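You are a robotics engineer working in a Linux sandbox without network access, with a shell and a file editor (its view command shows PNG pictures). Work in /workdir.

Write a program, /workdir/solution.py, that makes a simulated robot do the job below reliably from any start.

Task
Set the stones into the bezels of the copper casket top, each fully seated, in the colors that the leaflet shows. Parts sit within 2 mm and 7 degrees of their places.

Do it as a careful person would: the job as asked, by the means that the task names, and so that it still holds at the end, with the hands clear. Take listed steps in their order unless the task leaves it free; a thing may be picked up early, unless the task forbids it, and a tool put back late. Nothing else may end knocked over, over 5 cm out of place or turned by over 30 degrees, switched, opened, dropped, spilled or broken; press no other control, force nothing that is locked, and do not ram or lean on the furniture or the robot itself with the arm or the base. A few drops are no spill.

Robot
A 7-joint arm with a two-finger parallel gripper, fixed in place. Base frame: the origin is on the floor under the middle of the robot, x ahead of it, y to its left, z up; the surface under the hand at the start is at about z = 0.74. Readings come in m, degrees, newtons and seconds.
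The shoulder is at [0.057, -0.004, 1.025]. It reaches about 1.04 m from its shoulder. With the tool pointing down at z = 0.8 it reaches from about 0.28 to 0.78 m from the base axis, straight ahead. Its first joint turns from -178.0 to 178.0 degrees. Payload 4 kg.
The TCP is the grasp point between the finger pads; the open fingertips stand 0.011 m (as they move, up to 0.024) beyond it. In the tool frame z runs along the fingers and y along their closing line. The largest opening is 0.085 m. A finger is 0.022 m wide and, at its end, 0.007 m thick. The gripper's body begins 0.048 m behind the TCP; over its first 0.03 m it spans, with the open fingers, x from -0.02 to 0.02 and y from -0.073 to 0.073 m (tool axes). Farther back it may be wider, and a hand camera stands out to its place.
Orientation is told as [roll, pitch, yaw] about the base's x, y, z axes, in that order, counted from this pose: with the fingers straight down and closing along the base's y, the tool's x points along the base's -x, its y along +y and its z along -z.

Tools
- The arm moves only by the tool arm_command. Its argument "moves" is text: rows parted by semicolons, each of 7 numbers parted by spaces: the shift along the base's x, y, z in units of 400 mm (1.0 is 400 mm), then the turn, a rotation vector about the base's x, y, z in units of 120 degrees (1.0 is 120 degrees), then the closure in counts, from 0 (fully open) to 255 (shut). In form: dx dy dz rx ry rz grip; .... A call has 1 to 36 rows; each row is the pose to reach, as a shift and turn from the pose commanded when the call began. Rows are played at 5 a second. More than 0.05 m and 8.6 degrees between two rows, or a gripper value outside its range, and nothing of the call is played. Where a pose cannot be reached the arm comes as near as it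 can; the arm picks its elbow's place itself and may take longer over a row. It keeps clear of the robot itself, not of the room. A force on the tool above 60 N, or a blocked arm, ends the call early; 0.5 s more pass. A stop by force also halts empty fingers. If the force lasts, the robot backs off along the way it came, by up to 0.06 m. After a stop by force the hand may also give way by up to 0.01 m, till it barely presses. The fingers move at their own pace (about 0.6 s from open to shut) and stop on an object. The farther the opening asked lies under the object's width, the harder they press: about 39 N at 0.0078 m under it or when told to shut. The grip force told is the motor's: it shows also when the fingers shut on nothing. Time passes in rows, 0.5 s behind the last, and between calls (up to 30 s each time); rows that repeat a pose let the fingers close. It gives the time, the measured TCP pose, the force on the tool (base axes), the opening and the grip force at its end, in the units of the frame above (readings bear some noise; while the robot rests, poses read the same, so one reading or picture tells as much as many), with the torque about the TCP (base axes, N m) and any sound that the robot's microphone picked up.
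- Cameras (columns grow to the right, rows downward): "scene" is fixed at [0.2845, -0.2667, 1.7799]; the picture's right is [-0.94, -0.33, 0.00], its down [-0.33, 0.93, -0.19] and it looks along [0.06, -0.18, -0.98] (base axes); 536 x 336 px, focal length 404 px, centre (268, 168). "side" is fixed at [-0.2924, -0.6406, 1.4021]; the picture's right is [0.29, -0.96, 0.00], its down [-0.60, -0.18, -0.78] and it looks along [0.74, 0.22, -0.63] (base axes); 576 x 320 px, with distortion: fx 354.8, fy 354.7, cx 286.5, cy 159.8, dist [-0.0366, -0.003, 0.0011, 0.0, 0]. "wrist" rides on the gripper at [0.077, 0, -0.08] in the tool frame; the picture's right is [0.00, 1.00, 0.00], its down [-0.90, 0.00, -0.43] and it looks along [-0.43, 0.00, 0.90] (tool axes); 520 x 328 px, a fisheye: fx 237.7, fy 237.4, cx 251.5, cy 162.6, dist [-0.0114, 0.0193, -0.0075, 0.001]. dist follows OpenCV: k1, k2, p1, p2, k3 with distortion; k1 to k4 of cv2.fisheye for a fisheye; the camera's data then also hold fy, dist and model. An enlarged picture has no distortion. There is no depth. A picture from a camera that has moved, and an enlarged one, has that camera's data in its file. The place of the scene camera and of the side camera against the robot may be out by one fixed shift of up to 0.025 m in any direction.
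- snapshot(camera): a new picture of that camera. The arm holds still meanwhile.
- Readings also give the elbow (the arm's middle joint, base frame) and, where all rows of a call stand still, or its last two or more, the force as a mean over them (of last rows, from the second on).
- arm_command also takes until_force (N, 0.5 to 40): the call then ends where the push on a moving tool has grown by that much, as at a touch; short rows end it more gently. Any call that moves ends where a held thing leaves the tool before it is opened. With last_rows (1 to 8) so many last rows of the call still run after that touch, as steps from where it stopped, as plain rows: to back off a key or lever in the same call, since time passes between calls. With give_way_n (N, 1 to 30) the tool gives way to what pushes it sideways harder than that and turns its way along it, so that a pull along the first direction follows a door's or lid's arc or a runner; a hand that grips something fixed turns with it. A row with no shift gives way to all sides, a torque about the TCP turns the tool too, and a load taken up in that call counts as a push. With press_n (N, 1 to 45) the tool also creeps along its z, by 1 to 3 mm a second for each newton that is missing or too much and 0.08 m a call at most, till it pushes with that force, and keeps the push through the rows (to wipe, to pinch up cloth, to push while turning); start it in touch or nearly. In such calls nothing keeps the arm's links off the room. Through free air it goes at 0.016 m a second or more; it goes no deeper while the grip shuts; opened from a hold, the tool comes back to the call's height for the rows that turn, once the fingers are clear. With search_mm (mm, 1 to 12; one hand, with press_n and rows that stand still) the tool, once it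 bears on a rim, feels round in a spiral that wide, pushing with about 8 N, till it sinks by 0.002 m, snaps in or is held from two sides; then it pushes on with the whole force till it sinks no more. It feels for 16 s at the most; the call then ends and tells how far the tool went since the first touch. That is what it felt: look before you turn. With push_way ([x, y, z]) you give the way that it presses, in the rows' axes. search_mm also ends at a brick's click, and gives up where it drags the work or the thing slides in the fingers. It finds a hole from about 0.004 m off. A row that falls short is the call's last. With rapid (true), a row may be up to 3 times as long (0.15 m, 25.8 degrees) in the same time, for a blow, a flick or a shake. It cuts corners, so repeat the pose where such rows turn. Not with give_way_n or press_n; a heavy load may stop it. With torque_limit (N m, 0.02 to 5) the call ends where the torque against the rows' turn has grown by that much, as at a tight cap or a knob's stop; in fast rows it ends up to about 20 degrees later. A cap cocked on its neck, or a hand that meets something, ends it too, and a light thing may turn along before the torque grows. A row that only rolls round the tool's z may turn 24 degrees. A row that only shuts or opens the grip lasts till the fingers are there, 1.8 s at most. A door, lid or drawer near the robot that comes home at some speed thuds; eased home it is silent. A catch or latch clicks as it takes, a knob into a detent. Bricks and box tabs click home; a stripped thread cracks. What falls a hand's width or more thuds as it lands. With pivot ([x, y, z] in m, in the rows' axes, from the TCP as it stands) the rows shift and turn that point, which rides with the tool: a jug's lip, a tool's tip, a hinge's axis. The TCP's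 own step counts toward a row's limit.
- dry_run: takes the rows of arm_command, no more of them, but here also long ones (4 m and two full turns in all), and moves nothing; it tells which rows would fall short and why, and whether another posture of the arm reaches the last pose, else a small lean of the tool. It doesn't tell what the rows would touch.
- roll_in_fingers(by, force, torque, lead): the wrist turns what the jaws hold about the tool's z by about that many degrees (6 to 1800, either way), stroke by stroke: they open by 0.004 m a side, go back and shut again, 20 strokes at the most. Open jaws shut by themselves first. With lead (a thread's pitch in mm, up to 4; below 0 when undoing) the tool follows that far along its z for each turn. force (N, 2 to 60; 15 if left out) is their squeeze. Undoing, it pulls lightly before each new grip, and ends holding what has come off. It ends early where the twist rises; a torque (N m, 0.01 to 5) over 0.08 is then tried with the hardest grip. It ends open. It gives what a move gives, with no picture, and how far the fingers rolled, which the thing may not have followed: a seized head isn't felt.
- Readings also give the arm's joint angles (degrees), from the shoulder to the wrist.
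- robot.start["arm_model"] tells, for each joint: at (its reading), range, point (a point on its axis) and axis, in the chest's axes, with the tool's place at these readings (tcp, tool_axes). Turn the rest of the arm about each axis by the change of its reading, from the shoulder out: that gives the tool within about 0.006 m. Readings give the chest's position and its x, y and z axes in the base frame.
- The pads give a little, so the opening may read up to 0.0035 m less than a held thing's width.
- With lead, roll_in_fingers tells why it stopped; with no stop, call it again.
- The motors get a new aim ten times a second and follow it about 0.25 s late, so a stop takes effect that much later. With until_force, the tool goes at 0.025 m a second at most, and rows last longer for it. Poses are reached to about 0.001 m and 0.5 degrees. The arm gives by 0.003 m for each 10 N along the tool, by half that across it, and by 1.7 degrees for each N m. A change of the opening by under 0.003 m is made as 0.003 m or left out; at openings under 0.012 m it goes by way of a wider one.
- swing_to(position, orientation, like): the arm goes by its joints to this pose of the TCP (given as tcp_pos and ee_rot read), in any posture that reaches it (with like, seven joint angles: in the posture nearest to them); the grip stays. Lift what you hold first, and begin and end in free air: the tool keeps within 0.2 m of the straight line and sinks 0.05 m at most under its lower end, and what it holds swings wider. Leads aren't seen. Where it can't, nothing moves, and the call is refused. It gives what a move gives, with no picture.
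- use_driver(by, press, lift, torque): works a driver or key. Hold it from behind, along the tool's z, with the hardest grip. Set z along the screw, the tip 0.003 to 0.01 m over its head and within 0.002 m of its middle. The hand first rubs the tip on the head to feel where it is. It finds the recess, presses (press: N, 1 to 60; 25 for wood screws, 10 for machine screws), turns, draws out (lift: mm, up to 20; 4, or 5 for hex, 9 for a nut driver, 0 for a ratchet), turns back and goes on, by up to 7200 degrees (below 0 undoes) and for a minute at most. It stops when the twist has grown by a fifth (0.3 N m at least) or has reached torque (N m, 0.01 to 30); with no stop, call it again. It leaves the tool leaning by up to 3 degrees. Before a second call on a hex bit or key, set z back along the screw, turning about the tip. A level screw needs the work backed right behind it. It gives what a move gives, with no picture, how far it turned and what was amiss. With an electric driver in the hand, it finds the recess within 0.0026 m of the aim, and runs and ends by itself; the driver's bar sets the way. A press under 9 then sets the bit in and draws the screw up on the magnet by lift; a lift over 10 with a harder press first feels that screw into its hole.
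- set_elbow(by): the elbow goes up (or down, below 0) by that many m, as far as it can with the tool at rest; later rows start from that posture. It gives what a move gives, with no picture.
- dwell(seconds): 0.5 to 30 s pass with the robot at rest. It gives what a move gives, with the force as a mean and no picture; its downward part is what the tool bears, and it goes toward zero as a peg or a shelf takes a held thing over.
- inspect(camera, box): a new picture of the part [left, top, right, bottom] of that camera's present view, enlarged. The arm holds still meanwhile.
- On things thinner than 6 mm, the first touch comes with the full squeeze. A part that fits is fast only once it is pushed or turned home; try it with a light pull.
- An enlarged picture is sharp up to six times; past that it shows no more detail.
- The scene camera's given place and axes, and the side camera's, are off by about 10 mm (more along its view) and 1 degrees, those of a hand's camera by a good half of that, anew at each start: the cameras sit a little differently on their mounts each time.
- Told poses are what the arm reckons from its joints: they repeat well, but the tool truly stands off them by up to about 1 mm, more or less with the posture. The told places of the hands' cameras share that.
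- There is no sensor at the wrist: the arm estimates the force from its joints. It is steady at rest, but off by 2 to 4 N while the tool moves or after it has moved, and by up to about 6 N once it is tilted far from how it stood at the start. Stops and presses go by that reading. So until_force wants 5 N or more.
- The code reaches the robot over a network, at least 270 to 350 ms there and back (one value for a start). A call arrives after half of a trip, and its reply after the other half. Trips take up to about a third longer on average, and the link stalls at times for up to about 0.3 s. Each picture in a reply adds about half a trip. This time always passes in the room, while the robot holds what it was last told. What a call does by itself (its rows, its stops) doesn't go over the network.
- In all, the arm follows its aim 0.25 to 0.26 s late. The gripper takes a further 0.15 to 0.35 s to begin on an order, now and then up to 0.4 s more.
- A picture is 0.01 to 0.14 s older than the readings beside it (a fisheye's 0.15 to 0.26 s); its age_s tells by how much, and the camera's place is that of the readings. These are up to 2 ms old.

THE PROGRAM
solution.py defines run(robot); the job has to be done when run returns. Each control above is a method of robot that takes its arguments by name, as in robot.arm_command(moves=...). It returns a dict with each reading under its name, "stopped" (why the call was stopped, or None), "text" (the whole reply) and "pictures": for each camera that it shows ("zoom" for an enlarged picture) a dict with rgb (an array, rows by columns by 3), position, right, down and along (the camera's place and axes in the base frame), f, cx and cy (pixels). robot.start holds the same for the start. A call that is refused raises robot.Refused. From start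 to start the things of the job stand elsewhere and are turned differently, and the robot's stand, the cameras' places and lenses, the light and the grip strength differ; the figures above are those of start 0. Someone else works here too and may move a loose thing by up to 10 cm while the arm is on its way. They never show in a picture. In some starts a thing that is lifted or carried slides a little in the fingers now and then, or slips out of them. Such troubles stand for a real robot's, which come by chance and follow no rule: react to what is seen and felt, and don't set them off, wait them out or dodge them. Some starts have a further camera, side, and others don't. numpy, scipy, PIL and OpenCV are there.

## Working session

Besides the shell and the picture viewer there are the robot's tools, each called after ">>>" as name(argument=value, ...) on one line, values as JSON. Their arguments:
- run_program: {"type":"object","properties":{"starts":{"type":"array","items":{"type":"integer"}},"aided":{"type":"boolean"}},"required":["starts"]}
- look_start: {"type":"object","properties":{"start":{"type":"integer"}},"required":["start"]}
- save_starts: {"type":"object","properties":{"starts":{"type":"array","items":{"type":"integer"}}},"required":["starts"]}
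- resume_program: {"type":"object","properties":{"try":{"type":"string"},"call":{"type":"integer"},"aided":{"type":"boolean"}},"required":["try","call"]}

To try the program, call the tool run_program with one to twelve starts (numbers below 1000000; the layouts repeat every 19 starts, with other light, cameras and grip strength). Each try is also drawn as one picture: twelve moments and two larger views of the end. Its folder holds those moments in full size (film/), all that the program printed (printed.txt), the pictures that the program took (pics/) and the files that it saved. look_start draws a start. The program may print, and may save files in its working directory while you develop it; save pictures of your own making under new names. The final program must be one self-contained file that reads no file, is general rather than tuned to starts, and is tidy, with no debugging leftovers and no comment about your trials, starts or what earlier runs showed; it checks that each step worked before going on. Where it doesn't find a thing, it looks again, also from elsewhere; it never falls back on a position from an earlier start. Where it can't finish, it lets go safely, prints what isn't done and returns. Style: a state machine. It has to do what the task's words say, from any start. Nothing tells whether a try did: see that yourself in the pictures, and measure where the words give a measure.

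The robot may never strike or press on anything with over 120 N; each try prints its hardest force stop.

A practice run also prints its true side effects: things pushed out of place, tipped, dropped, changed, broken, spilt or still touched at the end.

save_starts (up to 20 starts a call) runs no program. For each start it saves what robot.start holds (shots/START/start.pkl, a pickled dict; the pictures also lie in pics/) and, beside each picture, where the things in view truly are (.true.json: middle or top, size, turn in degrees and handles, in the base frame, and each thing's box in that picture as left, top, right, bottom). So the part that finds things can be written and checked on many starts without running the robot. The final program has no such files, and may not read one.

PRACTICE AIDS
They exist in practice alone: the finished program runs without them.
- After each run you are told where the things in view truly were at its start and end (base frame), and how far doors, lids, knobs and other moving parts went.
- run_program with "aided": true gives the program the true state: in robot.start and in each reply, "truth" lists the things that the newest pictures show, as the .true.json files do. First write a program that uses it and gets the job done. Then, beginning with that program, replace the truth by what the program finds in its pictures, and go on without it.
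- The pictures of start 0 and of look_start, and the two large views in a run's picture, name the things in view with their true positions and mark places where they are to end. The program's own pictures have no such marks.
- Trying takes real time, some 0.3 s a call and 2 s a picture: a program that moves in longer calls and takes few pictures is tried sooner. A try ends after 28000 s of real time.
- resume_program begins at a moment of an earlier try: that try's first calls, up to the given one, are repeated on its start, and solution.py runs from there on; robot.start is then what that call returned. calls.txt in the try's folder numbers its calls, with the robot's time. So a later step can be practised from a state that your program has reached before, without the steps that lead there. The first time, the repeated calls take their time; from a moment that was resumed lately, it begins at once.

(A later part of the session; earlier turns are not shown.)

View /workdir/v/a.png

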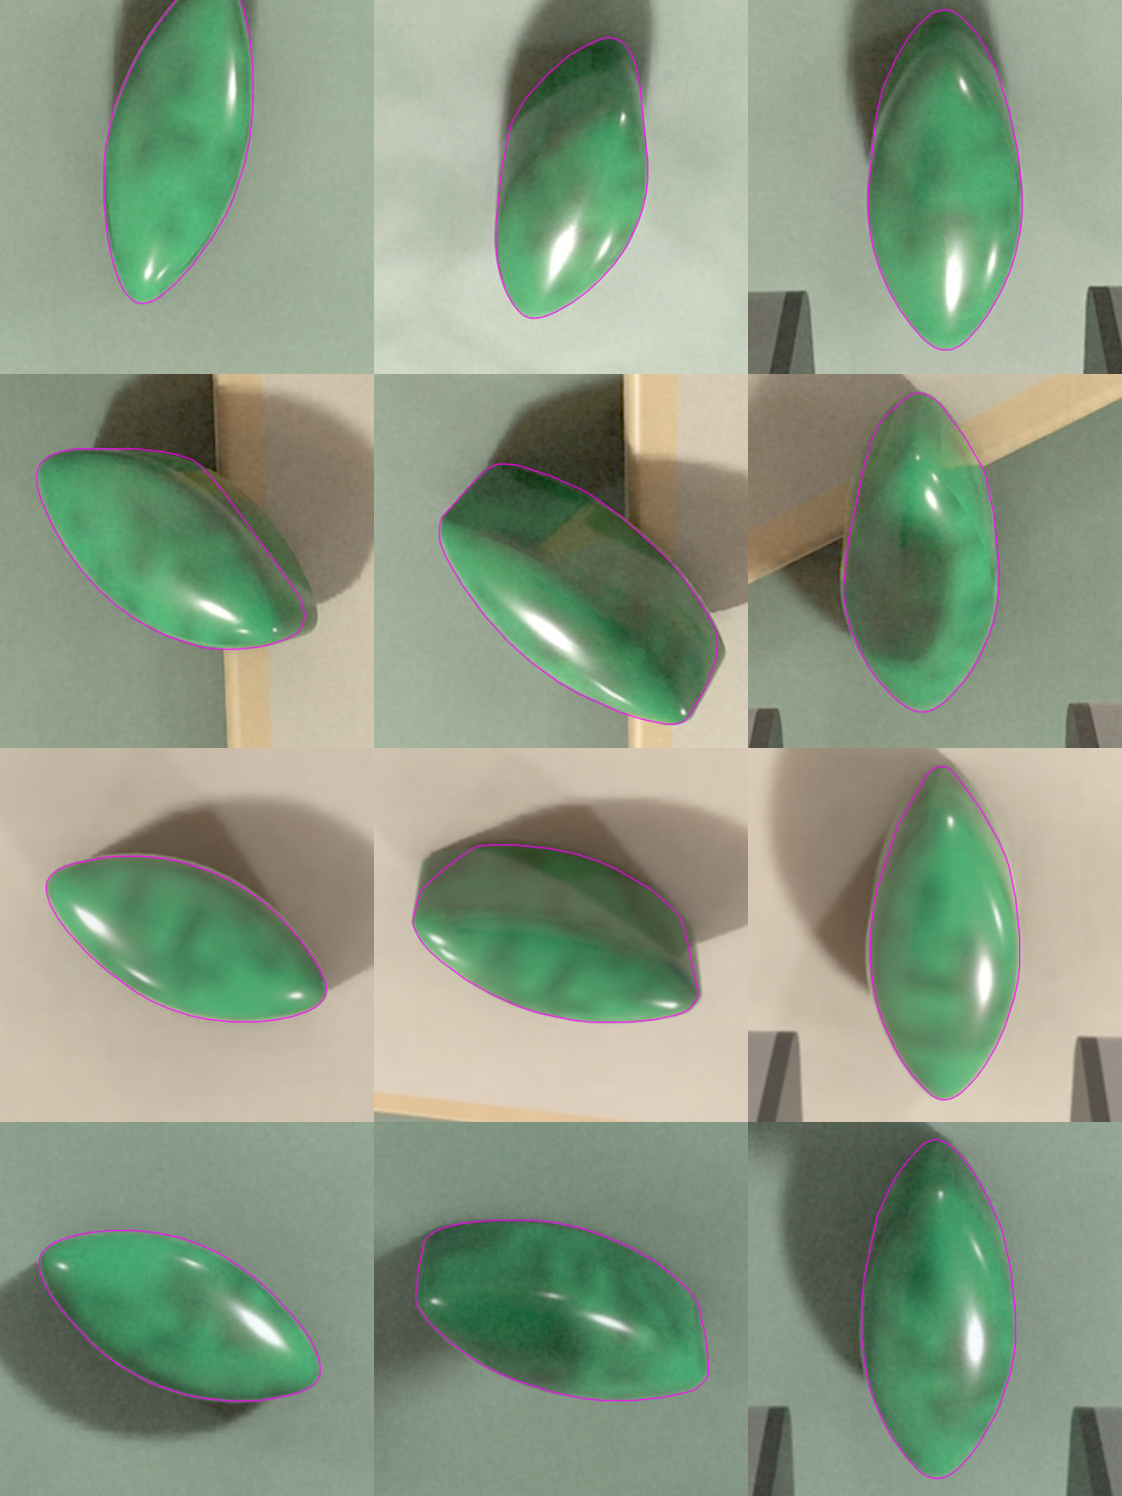

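```bash
cd /workdir && wc -l src/*.py && cat build.sh && cat src/p1_basics.py
```

```text
   75 src/dev.py
  232 src/p1_basics.py
  398 src/p2_vision.py
  251 src/p3_arm.py
  240 src/p4_scene.py
  270 src/p5_plan.py
  455 src/p6_job.py
 1921 total
#!/bin/bash
# build.sh exp FILE | dev | final
case $1 in
 exp) cat src/p1_basics.py src/p2_vision.py src/p3_arm.py expbase.py $2 src/dev.py > solution.py;;
 dev) cat src/p[0-9]_*.py src/dev.py > solution.py;;
 final) cat src/p[0-9]_*.py > solution.py;;
esac
python3 -m py_compile solution.py
"""Sets the cabochons into the bezels of the casket top, in the colours that the leaflet shows.

Lengths are metres and angles degrees unless a name or a comment says otherwise.
"""
from dataclasses import dataclass, replace
from functools import cached_property, lru_cache
from itertools import chain, combinations, product, repeat

import cv2
import numpy as np
from scipy.optimize import least_squares
from scipy.spatial.transform import Rotation

MM = 0.001
UP = np.array([0.0, 0.0, 1.0])


# ---------------------------------------------------------------- geometry

def unit(v):
    return v / np.maximum(np.linalg.norm(v, axis=-1, keepdims=True), 1e-12)


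def wrap(angle):
    return (angle + 180.0) % 360.0 - 180.0


def heading(v):
    return np.degrees(np.arctan2(v[..., 1], v[..., 0]))


def level(angle):
    """The level unit vector(s) of a heading."""
    a = np.radians(angle)
    return np.stack([np.cos(a), np.sin(a), np.zeros_like(a)], axis=-1)


def angle_between(a, b):
    return np.degrees(np.arccos(np.clip((unit(a) * unit(b)).sum(-1), -1.0, 1.0)))


def angle_about(a, b, axis):
    """The signed angle from a to b, both at right angles to the axis."""
    return np.degrees(np.arctan2((np.cross(a, b) * axis).sum(-1), (a * b).sum(-1)))


def turn(vector):
    return Rotation.from_rotvec(vector, degrees=True).as_matrix()


def turn_vector(matrix):
    return Rotation.from_matrix(matrix).as_rotvec(degrees=True)


def yaw(angle):
    return turn(np.multiply.outer(angle, UP))


def swing(a, b):
    """The rotation vector of the shortest turn that takes direction a to direction b."""
    axis = np.cross(a, b)
    axis = axis + 1e-9 * np.cross(a, [0.6, 0.8, 0.0])
    return unit(axis) * angle_between(a, b)[..., None]


@dataclass(eq=False)
class Pose:
    """A frame, or a stack of frames: axes as the columns of R, origin p."""
    R: np.ndarray
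    p: np.ndarray

    def __matmul__(self, other):
        return Pose(self.R @ other.R, (self.R @ other.p[..., None])[..., 0] + self.p)

    def __getitem__(self, index):
        return Pose(self.R[index], self.p[index])

    @staticmethod
    def stack(poses):
        return Pose(np.array([q.R for q in poses]), np.array([q.p for q in poses]))

    def inverse(self):
        back = np.swapaxes(self.R, -1, -2)
        return Pose(back, -(back @ self.p[..., None])[..., 0])

    def place(self, points):
        return points @ np.swapaxes(self.R, -1, -2) + self.p[..., None, :]

    def local(self, points):
        return (points - self.p) @ self.R

    def point(self, point):
        return self.R @ point + self.p

    def shifted(self, by):
        return Pose(self.R, self.p + by)

    def raised(self, by):
        return self.shifted(np.multiply.outer(by, UP))

    def backed(self, by):
        return self.shifted(-by * self.R[..., 2])


def flat_pose(x, y, z, angle):
    return Pose(yaw(angle), np.array([x, y, z]))


def rectangle(half_x, half_y):
    return np.array([[half_x, half_y, 0], [-half_x, half_y, 0], [-half_x, -half_y, 0], [half_x, -half_y, 0]])


def prism(outline, low, high):
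    return np.vstack([outline * [1, 1, 0] + UP * z for z in (low, high)])


ORIGIN = flat_pose(0.0, 0.0, 0.0, 0.0)


# ---------------------------------------------------------------- the parts

STONE_HEIGHT = 17.0 * MM
WALL_HEIGHT = 12.2 * MM
CHAMFER = 1.2 * MM
RIM_WIDTH = 3.1 * MM
BEZEL_DEPTH = 4.7 * MM
RIM_HEIGHT = 25.8 * MM
CASKET_OUTLINE = rectangle(0.130, 0.096)
CLASP_OUTLINE = rectangle(0.02, 0.01) - [0, 0.094, 0]
BOARD_SIDE = 0.2125
BOARD_HEIGHT = 9.0 * MM
LEAFLET_HEIGHT = 0.275
LEAFLET_LEAN = 25.0


class Shape:
    """A cabochon: an upright wall under a dome. Its origin is the middle of its flat base."""

    def __init__(self, name, arcs, turns, flanks):
        """arcs: (x, y, radius in mm, last heading) of one half of the outline; turns: the
        turns that leave it alike; flanks: the headings of the sides that it can lie on."""
        self.name, self.turns, self.flanks = name, np.array(turns, float), level(np.array(flanks, float))
        points, normals, first = [], [], 0.0
        for x, y, radius, last in arcs:
            ways = level(np.linspace(first, last, int((last - first) / 9) + 2))
            points.append((np.array([x, y, 0.0]) + radius * ways) * MM)
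            normals.append(ways)
            first = last
        self.outline, self.normals = (np.vstack([half, half[::-1] * [1, -1, 1]])
                                      for half in (np.vstack(points), np.vstack(normals)))
        self.half = self.outline.max(0)[:2]
        self.vertices = self._rings(self.outline, self.normals, 2)
        self.skin = np.vstack([self._rings(*self.evenly(96), 9)] + [k * self.evenly(96)[0] for k in (0.3, 0.6)])
        self.middle = UP * STONE_HEIGHT / 2

    @staticmethod
    def _rings(outline, normals, wall_rings):
        rings = [outline - CHAMFER * normals]
        rings += [outline + UP * z for z in np.linspace(CHAMFER, WALL_HEIGHT, wall_rings)]
        rings += [outline * np.cos(a) + UP * (WALL_HEIGHT + (STONE_HEIGHT - WALL_HEIGHT) * np.sin(a))
                  for a in np.radians([20, 38, 55, 76])]
        return np.vstack(rings)

    def evenly(self, count):
        """Evenly spaced points of the outline, with their normals."""
        run = np.r_[0, np.cumsum(np.linalg.norm(np.diff(self.outline, axis=0), axis=1))]
        at = np.linspace(0, run[-1], count, endpoint=False)
        points, normals = (np.stack([np.interp(at, run, c) for c in rows.T], axis=1)
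                           for rows in (self.outline, self.normals))
        return points, unit(normals)

    @cached_property
    def _support_table(self):
        rise = np.radians(np.arange(-90, 91, 2))[:, None, None]
        ways = np.cos(rise) * level(np.arange(-180.0, 181.0, 2)) + np.sin(rise) * UP
        return np.array([(row @ self.vertices.T).max(1) for row in ways])

    def support(self, ways):
        """About how far the stone stands out from its origin along each of these directions."""
        row = np.rint(np.degrees(np.arcsin(np.clip(ways[..., 2], -1, 1))) / 2).astype(int) + 45
        return self._support_table[row, np.rint(heading(ways) / 2).astype(int) + 90]

    def mismatch(self, a, b):
        """The angle between two orientations, not counting turns that leave the stone alike."""
        if self is ROUND:
            return angle_between(a[..., 2], b[..., 2])
        traces = [(a * (b @ yaw(t))).sum((-1, -2)) for t in self.turns]
        return np.degrees(np.arccos(np.clip((np.max(traces, axis=0) - 1) / 2, -1, 1)))


ROUND = Shape("round", [(0, 0, 12, 180)], range(0, 360, 15), range(0, 360, 15))
TEARDROP = Shape("teardrop", [(7, 0, 10, 90), (7, -27.1, 37.1, 128.4), (-14.5, 0, 2.5, 180)], [0], [108, -108])
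LEAF = Shape("leaf", [(17.5, 0, 2.5, 49.2), (0, -20.3, 29.3, 130.8), (-17.5, 0, 2.5, 180)], [0, 180], [90, -90])
SQUARE = Shape("square", [(6.5, 6.5, 2.5, 90), (-6.5, 6.5, 2.5, 180)], [0, 90, 180, 270], [0, 90, 180, 270])
ASSEMBLY_ORDER = [ROUND, TEARDROP, LEAF, SQUARE]


@dataclass(eq=False)
class Bezel:
    """A place of the casket top. The casket's frame lies in the middle of the rims' top faces."""
    shape: Shape
    pose: Pose
    colour: str = ""
    filled: bool = False

    @cached_property
    def rim(self):
        points, normals = self.shape.evenly(48)
        return self.pose.place(points + RIM_WIDTH * normals), normals @ self.pose.R.T

    @cached_property
    def centroid(self):
        return np.append(centroid(self.rim[0][:, :2] / MM) * MM, 0.0)

    @property
    def seat(self):
        return self.pose.raised(-BEZEL_DEPTH)


def centroid(polygon):
    m = cv2.moments(np.float32(polygon))
    return np.array([m["m10"], m["m01"]]) / m["m00"] if m["m00"] else np.mean(polygon, axis=0)


def casket_bezels():
    corners = [(1, 1), (-1, 1), (1, -1), (-1, -1)]
    return ([Bezel(ROUND, ORIGIN)]
            + [Bezel(TEARDROP, Pose(yaw(a), 0.0441 * level(a))) for a in 90.0 + 72 * np.arange(5)]
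            + [Bezel(LEAF, flat_pose(0.09315 * i, 0.02405 * j, 0, 24.5 * i * j)) for i, j in corners]
            + [Bezel(SQUARE, flat_pose(0.0981 * i, 0.0661 * j, 0, 0)) for i, j in corners])
```

```bash
cd /workdir && cat src/p2_vision.py
```

```text
# ---------------------------------------------------------------- pictures

# A pixel has a colour where a*u + b*v + c > 0 for all its rows; u = log(R/G), v = log(B/G).
COLOURS = {
    "yellow": [(0, -1, -0.62), (-1, -1, -0.27), (1, -1, -0.62)],
    "purple": [(0.4, 1, -0.22), (1, -0.15, 0), (-0.3, 1, 0)],
    "green": [(-0.8, -0.5, -0.40), (-1, 0.1, 0)],
    "blue": [(-0.3, 1, -0.20), (-1, 0.25, 0.05)],
    "red": [(1, 0.8, -0.45), (0.35, -1, 0)],
}
COPPER = [(1, -1, -0.62), (-0.3, -1, -0.05), (1, 0.5, -0.1)]
TABLE = [(-1, 0, -0.03), (0, -1, -0.02), (1, 0, 0.4), (0, 1, 0.55)]
BOARD = [(1, 0, 0.0), (-1, 0, 0.42), (0, -1, -0.07), (0, 1, 0.8)]
PAPER = [(1, 0, 0.05), (-1, 0, 0.16), (0, 1, 0.19), (0, -1, 0.09)]


class View:
    """A picture with its camera. mount corrects the told place of the camera."""

    def __init__(self, picture, mount=None):
        self.rgb, self.f = picture["rgb"], picture["f"]
        self.centre = np.array([picture["cx"], picture["cy"]]) - 0.5
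        axes = np.array([picture["right"], picture["down"], picture["along"]], float).T
        self.told = Pose(Rotation.from_matrix(axes).as_matrix(), np.array(picture["position"], float))
        self.pose = self.told if mount is None else self.told @ mount
        self.size = np.array(self.rgb.shape[1::-1])
        self.hand = np.zeros(self.rgb.shape[:2], bool)

    @cached_property
    def smooth(self):
        return cv2.GaussianBlur(self.rgb.astype(np.float32), (0, 0), 0.7)

    @cached_property
    def chroma(self):
        logs = np.log(self.smooth + 8)
        return logs[..., 0] - logs[..., 1], logs[..., 2] - logs[..., 1]

    def score(self, rows):
        u, v = self.chroma
        return np.min([a * u + b * v + c for a, b, c in rows], axis=0).astype(np.float32)

    def project(self, points):
        q = self.pose.local(points)
        return q[..., :2] / np.maximum(q[..., 2:], 1e-3) * self.f + self.centre

    def rays(self, pixels):
        flat = (pixels - self.centre) / self.f
        return np.concatenate([flat, np.ones_like(flat[..., :1])], axis=-1) @ self.pose.R.T

    def hit(self, pixels, z):
        """Where the pixels' rays meet the level plane z."""
        rays = self.rays(pixels)
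        return self.pose.p + rays * (z - self.pose.p[2]) / np.minimum(rays[..., 2:], -1e-3)

    def inside(self, pixels, border=0):
        return ((pixels >= border) & (pixels <= self.size - 1 - border)).all(-1)

    def pixel_size(self, point):
        return max(self.pose.local(point)[2], 0.01) / self.f

    def cover(self, solids, grow=0):
        """A mask of the pixels that these convex solids (point sets) cover."""
        mask = np.zeros(self.rgb.shape[:2], np.uint8)
        for points in solids:
            points = points[self.pose.local(points)[:, 2] > 0.02]
            if len(points) > 2:
                hull = cv2.convexHull(np.rint(self.project(points)).astype(np.int32))
                cv2.fillConvexPoly(mask, hull, 1)
        return widened(mask, grow)


def disc(radius):
    side = 2 * int(np.ceil(radius)) + 1
    return cv2.getStructuringElement(cv2.MORPH_ELLIPSE, (side, side))


def opened(mask, radius):
    return cv2.morphologyEx(np.uint8(mask), cv2.MORPH_OPEN, disc(radius))


def widened(mask, radius):
    return cv2.dilate(np.uint8(mask), disc(radius)) > 0


def sample(image, pixels):
    grid = np.float32(pixels).reshape(-1, pixels.shape[-2], 2)
    values = cv2.remap(image, grid, None, cv2.INTER_LINEAR, borderMode=cv2.BORDER_REPLICATE)
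    return values.reshape(pixels.shape[:-1] + image.shape[2:])


def regions(mask, least):
    """The outer contours of a mask's regions of at least that many pixels."""
    contours, _ = cv2.findContours(np.uint8(mask), cv2.RETR_EXTERNAL, cv2.CHAIN_APPROX_NONE)
    return [c[:, 0] for c in contours if cv2.contourArea(c) >= least]


def hull_of(points):
    return cv2.convexHull(np.float32(points))[:, 0].astype(float)


def area_of(polygon):
    return cv2.contourArea(np.float32(polygon))


def fit_rectangle(contour):
    """The middle, the sides and the heading of the rectangle that most of a contour follows."""
    def misses(x):
        return (np.abs((contour - x[:2]) @ yaw(x[4])[:2, :2]) - x[2:4] / 2).max(1)

    x = np.hstack(cv2.minAreaRect(contour))
    for loss in ("soft_l1", "cauchy"):
        x = least_squares(misses, x, loss=loss).x
    return x[:2], x[2:4], x[4]


# ---------------------------------------------------------------- the casket

def copper_plates(view, least=40):
    """Each copper region of a picture, as its hull and the hulls of its holes."""
    zoom = 2
    score = cv2.resize(view.score(COPPER), None, fx=zoom, fy=zoom, interpolation=cv2.INTER_LINEAR)
    contours, tree = cv2.findContours(np.uint8(score > 0), cv2.RETR_CCOMP, cv2.CHAIN_APPROX_NONE)
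    plates = {}
    for contour, (_, _, _, parent) in zip(contours, tree[0] if contours else []):
        if parent >= 0 and cv2.contourArea(contour) > least * zoom ** 2:
            plates.setdefault(parent, []).append(contour)

    def outline(contour):
        return (hull_of(contour[:, 0]) + 0.5) / zoom - 0.5

    return [(outline(contours[k]), [outline(h) for h in holes]) for k, holes in plates.items()]


def align(model, seen):
    """The level pose that lays the model's points best on the seen ones."""
    a, b = model - model.mean(0), seen - seen.mean(0)
    R = yaw(np.degrees(np.arctan2(np.cross(a, b)[:, 2].sum(), (a * b)[:, :2].sum())))
    return Pose(R, seen.mean(0) - R @ model.mean(0))


def match_casket(view, bezels, z):
    """The casket's rough pose from the holes in the copper, with (bezel, hole) pairs; or None."""
    holes = [h for _, found in copper_plates(view) for h in found]
    prints = [view.hit(h, z)[:, :2] / MM for h in holes]
    keep = [k for k, p in enumerate(prints) if 350 < area_of(p) < 1500]
    if len(keep) < 7:
        return None
    seen = np.array([[*centroid(prints[k]) * MM, z] for k in keep])
    model = np.array([b.centroid for b in bezels])

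    def misses(pose):
        return np.linalg.norm(pose.place(model)[..., None, :] - seen, axis=-1)

    angles = np.repeat(np.arange(0.0, 360.0, 3.0), 3 * len(seen))
    anchors = np.tile(np.repeat(model[:3], len(seen), axis=0), (120, 1))
    trials = Pose(yaw(angles), np.tile(seen, (360, 1))) @ Pose(np.eye(3), -anchors)
    pose = trials[np.minimum(misses(trials).min(-1), 0.012).sum(-1).argmin()]
    for _ in range(3):
        miss = misses(pose)
        near = np.flatnonzero(miss.min(1) < 0.009)
        if len(near) < 7 or (near < 6).sum() < 4:
            return None
        pose = align(model[near], seen[miss[near].argmin(1)])
    return pose, [(bezels[k], holes[keep[miss[k].argmin()]]) for k in near]


def calibrate(sightings, casket, height_doubt):
    """The hand camera's mount, the casket's pose and the misfit, from (view, matches) of several sides."""
    def unpack(x):
        return Pose(turn(x[3:6]), x[:3] * MM), flat_pose(*(casket.p + x[6:9] * MM), heading(casket.R[:, 0]) + x[9])

    def residuals(x):
        mount, pose = unpack(x)
        out = [x[:3] / 8, x[3:6] / 0.5, x[8:9] * MM / height_doubt]
        for view, matches in sightings:
            view.pose = view.told @ mount
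            for bezel, hole in matches:
                # A hole takes in some of the rim's wall, so it seems to lie a little under the rim's top.
                rim = pose.local(view.hit(hole, pose.p[2] - 1.0 * MM))[:, :2] / MM
                out.append(polygon_middle(rim) - bezel.centroid[:2] / MM)
        return np.concatenate(out)

    fit = least_squares(residuals, np.zeros(10), loss="soft_l1")
    return *unpack(fit.x), np.median(np.abs(fit.fun[7:])) * MM


def polygon_middle(polygon):
    following = np.roll(polygon, -1, axis=0)
    areas = polygon[:, 0] * following[:, 1] - polygon[:, 1] * following[:, 0]
    return ((polygon + following) * areas[:, None]).sum(0) / (3 * areas.sum())


def track_casket(view, bezels, casket, hidden, reach=3 * MM):
    """Fits the casket's pose to the outer edges of its rims; None if too few of them fit."""
    points, normals = (np.vstack(rows) for rows in zip(*(b.rim for b in bezels)))
    u, v = view.chroma
    warmth, hidden, pose = u - v, np.float32(hidden), casket
    for span in (reach, 1.5 * MM, 1.2 * MM):
        steps = np.linspace(-span - MM, span + MM, 41)
        pixels = view.project(pose.place(points[:, None] + normals[:, None] * steps[:, None]))
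        profile = sample(warmth, pixels)
        rise = np.gradient(profile, axis=1)
        width = int(np.ceil(0.8 * MM / (steps[1] - steps[0])))
        inner, outer = np.roll(profile, width, axis=1), np.roll(profile, -width, axis=1)
        usable = (np.abs(inner) < 0.5) & (outer > 0.65) & (outer - inner > 0.4) & (np.abs(steps) <= span)
        usable &= view.inside(pixels, 4) & (sample(hidden, pixels) == 0)
        found = np.flatnonzero(usable.any(1))
        if len(found) < 30:
            return None
        peak = np.where(usable, rise, -1).argmax(1)[found]
        window = np.clip(peak[:, None] + np.arange(-width, width + 1), 0, len(steps) - 1)
        weights = np.maximum(rise[found[:, None], window], 1e-6) ** 2
        edges = (pixels[found[:, None], window] * weights[..., None]).sum(1) / weights.sum(1)[:, None]
        pivot = view.hit(edges, casket.p[2]).mean(0)

        def moved(x):
            R = yaw(x[3])
            return Pose(R, pivot - R @ pivot + x[:3] * MM) @ casket

        def residuals(x):
            trial = moved(x)
            off = ((trial.local(view.hit(edges, trial.p[2])) - points[found]) * normals[found]).sum(1)
            return np.r_[(off / MM - x[4]) / 0.15, np.full(8, x[2] / 0.7), x[3] / 1.0, x[4] / 0.1]

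        fit = least_squares(residuals, np.zeros(5), loss="cauchy" if span < reach else "soft_l1")
        pose = moved(fit.x)
    good = np.abs(fit.fun[:len(found)]) < 3
    ways = normals[found[good]][:, :2]
    if good.mean() < 0.6 or np.linalg.eigvalsh(ways.T @ ways)[0] < 8:
        return None
    return pose


# ---------------------------------------------------------------- the leaflet

def read_panel(view, plate, bezels):
    """The bezels' colours if this copper region is a drawing of the finished top, else None."""
    within = cv2.fillConvexPoly(np.zeros(view.rgb.shape[:2], np.uint8), np.int32(plate), 1) > 0
    spots = [(colour, contour) for colour, rows in COLOURS.items()
             for contour in regions(opened(within & (view.score(rows) > 0), 1), area_of(plate) / 500)]
    if not len(bezels) <= len(spots) <= len(bezels) + 4:
        return None
    seen = np.float32([centroid(contour) for _, contour in spots])
    sizes = np.array([area_of(contour) for _, contour in spots])
    model = np.float32([b.centroid[:2] for b in bezels])

    def corners(points):
        return np.float32(max(combinations(hull_of(points), 4), key=area_of))

    # A picture's rows run downward, so its corners come in the opposite order.
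    for steps in range(4):
        unwarp = cv2.getPerspectiveTransform(np.roll(corners(seen)[::-1], steps, axis=0), corners(model))
        miss = np.linalg.norm(model[:, None] - cv2.perspectiveTransform(seen[None], unwarp)[0], axis=-1)
        if miss.min(1).max() < 0.009:
            return [spots[k][0] for k in (sizes * (miss < 0.009)).argmax(1)]
    return None


def leaflet_foot(view, panel, table, casket):
    """The two ends of the edge that the sheet around a panel stands on, left first; or None."""
    for contour in regions(opened((view.score(PAPER) > 0) & ~view.hand, 1), 2000):
        sheet = cv2.convexHull(contour)
        if cv2.pointPolygonTest(sheet, tuple(view.project(panel)), False) < 0:
            continue
        corners = cv2.approxPolyDP(sheet, 6, True)[:, 0].astype(float)
        for ends in np.stack([corners, np.roll(corners, 1, axis=0)], axis=1):
            left, right = view.hit(ends, table)
            facing = angle_between(np.cross(UP, right - left), ((left + right) / 2 - casket) * [1, 1, 0])
            if facing < 45 and 0.25 < np.linalg.norm(right - left) < 0.6 and view.inside(ends, 3).all():
                return np.array([left, right])
    return None


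# ---------------------------------------------------------------- a stone's pose

@dataclass(eq=False)
class Silhouette:
    """Planes through a camera that touch a stone: normals @ x <= offsets for all of the stone."""
    normals: np.ndarray
    offsets: np.ndarray
    sight: np.ndarray

    def excess(self, points):
        """How far each of the planes stands off a set of points."""
        return self.offsets - (self.normals @ points.T).max(1)


def silhouette(view, colour, near, within, alike=()):
    """The silhouette of the stone of that colour that shows nearest to a point; or None.
    It leaves out the edges at solids of the same colour, and at the fingers, which mirror the stone."""
    pixel = view.pixel_size(near)
    hidden = widened(view.hand | view.cover(alike), 0.8 * MM / pixel)
    score = view.score(COLOURS[colour])
    solid = opened((score > 0) & ~hidden, 0.6 * MM / pixel)
    hulls = [hull_of(c) for c in regions(solid, 110 * (MM / pixel) ** 2)]
    away = [np.linalg.norm(centroid(h) - view.project(near)) * pixel for h in hulls]
    if not hulls or min(away) > within:
        return None
    hull = hulls[int(np.argmin(away))]
    if not view.inside(hull, 2).all():
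        return None
    core = cv2.fillConvexPoly(np.zeros_like(solid), np.int32(hull), 1)
    apart = cv2.distanceTransform(1 - core, cv2.DIST_L2, 3) * pixel
    if colour == "green":
        lead = view.score(COLOURS[colour][:1])
        lowered = np.clip(np.percentile(lead[(apart > 2 * MM) & (apart < 4 * MM)], 98) + 0.13, -0.2, 0)
        score = np.minimum(lead - lowered, view.score(COLOURS[colour][1:]) + 0.1)
    score = np.where((apart < 2 * MM) & ~hidden, score, -1).astype(np.float32)
    left, top, width, height = cv2.boundingRect(np.uint8(apart < 2.5 * MM))
    zoom = 3
    fine = cv2.resize(score[top:top + height, left:left + width], None, fx=zoom, fy=zoom)
    fine = opened(fine > 0, 0.4 * MM / pixel * zoom)
    edge = (max(regions(fine, 0), key=area_of) + 0.5) / zoom - 0.5 + [left, top]
    ways = level(np.arange(0.0, 360.0, 6.0))[:, :2]
    extents = (edge - view.centre) / view.f @ ways.T
    free = sample(np.float32(widened(hidden, 2)), edge[extents.argmax(0)]) == 0
    normals = unit(np.c_[ways, -extents.max(0)][free]) @ view.pose.R.T
    return Silhouette(normals, normals @ view.pose.p, unit(near - view.pose.p)) if free.sum() >= 10 else None


@dataclass(eq=False)
class Fit:
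    pose: Pose
    cost: float


@dataclass(eq=False)
class Belief:
    pose: Pose
    firmness: np.ndarray


class StoneFitter:
    """Finds the pose at which a shape touches the planes of some silhouettes."""
    NOISE = 0.15 * MM

    def __init__(self, shape, silhouettes):
        self.shape = shape
        self.normals = np.vstack([s.normals for s in silhouettes])
        self.offsets = np.concatenate([s.offsets for s in silhouettes])
        # Each picture may be shifted a little against the others, and its edges a little wide.
        slack, row = np.zeros((len(self.normals), 3 * len(silhouettes))), 0
        for k, s in enumerate(silhouettes):
            across = np.linalg.svd(s.sight[None])[2][1:].T
            rows = slice(row, row + len(s.normals))
            slack[rows, 3 * k:3 * k + 3] = np.c_[s.normals @ across * 0.25 * MM, np.full(len(s.normals), 0.04 * MM)]
            row = rows.stop
        self.linear = np.c_[self.normals * MM, slack] / self.NOISE
        self.prior = np.diag(np.r_[np.full(3, 1e-6), np.ones(slack.shape[1])])
        self.solver = np.linalg.solve(self.linear.T @ self.linear + self.prior, self.linear.T)

    def search(self, keep=10):
        """The best fits over all orientations, best first."""
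        k = np.arange(320)
        rise = 1 - (2 * k + 1) / len(k)
        ups = np.vstack([UP, np.sqrt(1 - rise ** 2)[:, None] * level(137.508 * k) + rise[:, None] * UP])
        spins = np.arange(0.0, 360.0 / len(self.shape.turns), 15.0 if self.shape is ROUND else 10.0)
        trials = (turn(swing(UP, ups))[:, None] @ yaw(spins)).reshape(-1, 3, 3)
        gaps = (self.offsets - self.shape.support(self.normals @ trials)) / self.NOISE
        left = gaps - gaps @ self.solver.T @ self.linear.T
        cost = np.minimum(np.abs(left), 8).mean(1)
        fits = []
        for _ in range(keep):
            R = trials[cost.argmin()]
            fits.append(self.refine(R))
            cost[self.shape.mismatch(trials, R) < 28] = np.inf
        return sorted(fits, key=lambda fit: fit.cost)

    def refine(self, R, belief=None):
        """The best fit near an orientation, drawn toward a belief if there is one."""
        x = self.solver @ ((self.offsets - self.shape.support(self.normals @ R)) / self.NOISE)
        count = len(x)
        pulled = np.r_[0:3, count:count + 3]
        for softness in np.geomspace(4, 1, 12):
            corners = self.shape.vertices @ R.T
            touching = corners[(self.normals @ corners.T).argmax(1)]
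            left = (self.offsets - (self.normals * touching).sum(1)) / self.NOISE - self.linear @ x
            # Faces seen at a grazing angle mirror their surroundings, so a silhouette may fall short.
            scale = np.where(left < 0, 1.0, 1.5) * softness
            weights = 1 / (1 + (left / scale) ** 2)
            J = np.c_[self.linear, np.radians(np.cross(touching, self.normals)) / self.NOISE]
            A, b = (J.T * weights) @ J, (J.T * weights) @ left
            A[:count, :count] += self.prior
            b[:count] -= self.prior @ x
            A[count:, count:] += 0.02 * np.eye(3)
            if belief is not None:
                A[np.ix_(pulled, pulled)] += belief.firmness
                b[pulled] += belief.firmness @ np.r_[belief.pose.p / MM - x[:3], turn_vector(belief.pose.R @ R.T)]
            step = np.linalg.solve(A, b)
            x, R = x + step[:count], turn(step[count:]) @ R
        cost = (scale ** 2 * np.log1p((left / scale) ** 2)).sum() + x[3:] @ x[3:]
        return Fit(Pose(R, x[:3] * MM), cost / len(left))

    def adjust(self, pose, shift_doubt, turn_doubt, axes=ORIGIN.R):
        """The best fit near a pose that is known to so many mm along and degrees about these axes."""
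        weights = np.kron(np.eye(2), axes) / np.r_[shift_doubt, turn_doubt]
        return self.refine(pose.R, Belief(pose, weights @ weights.T))
```

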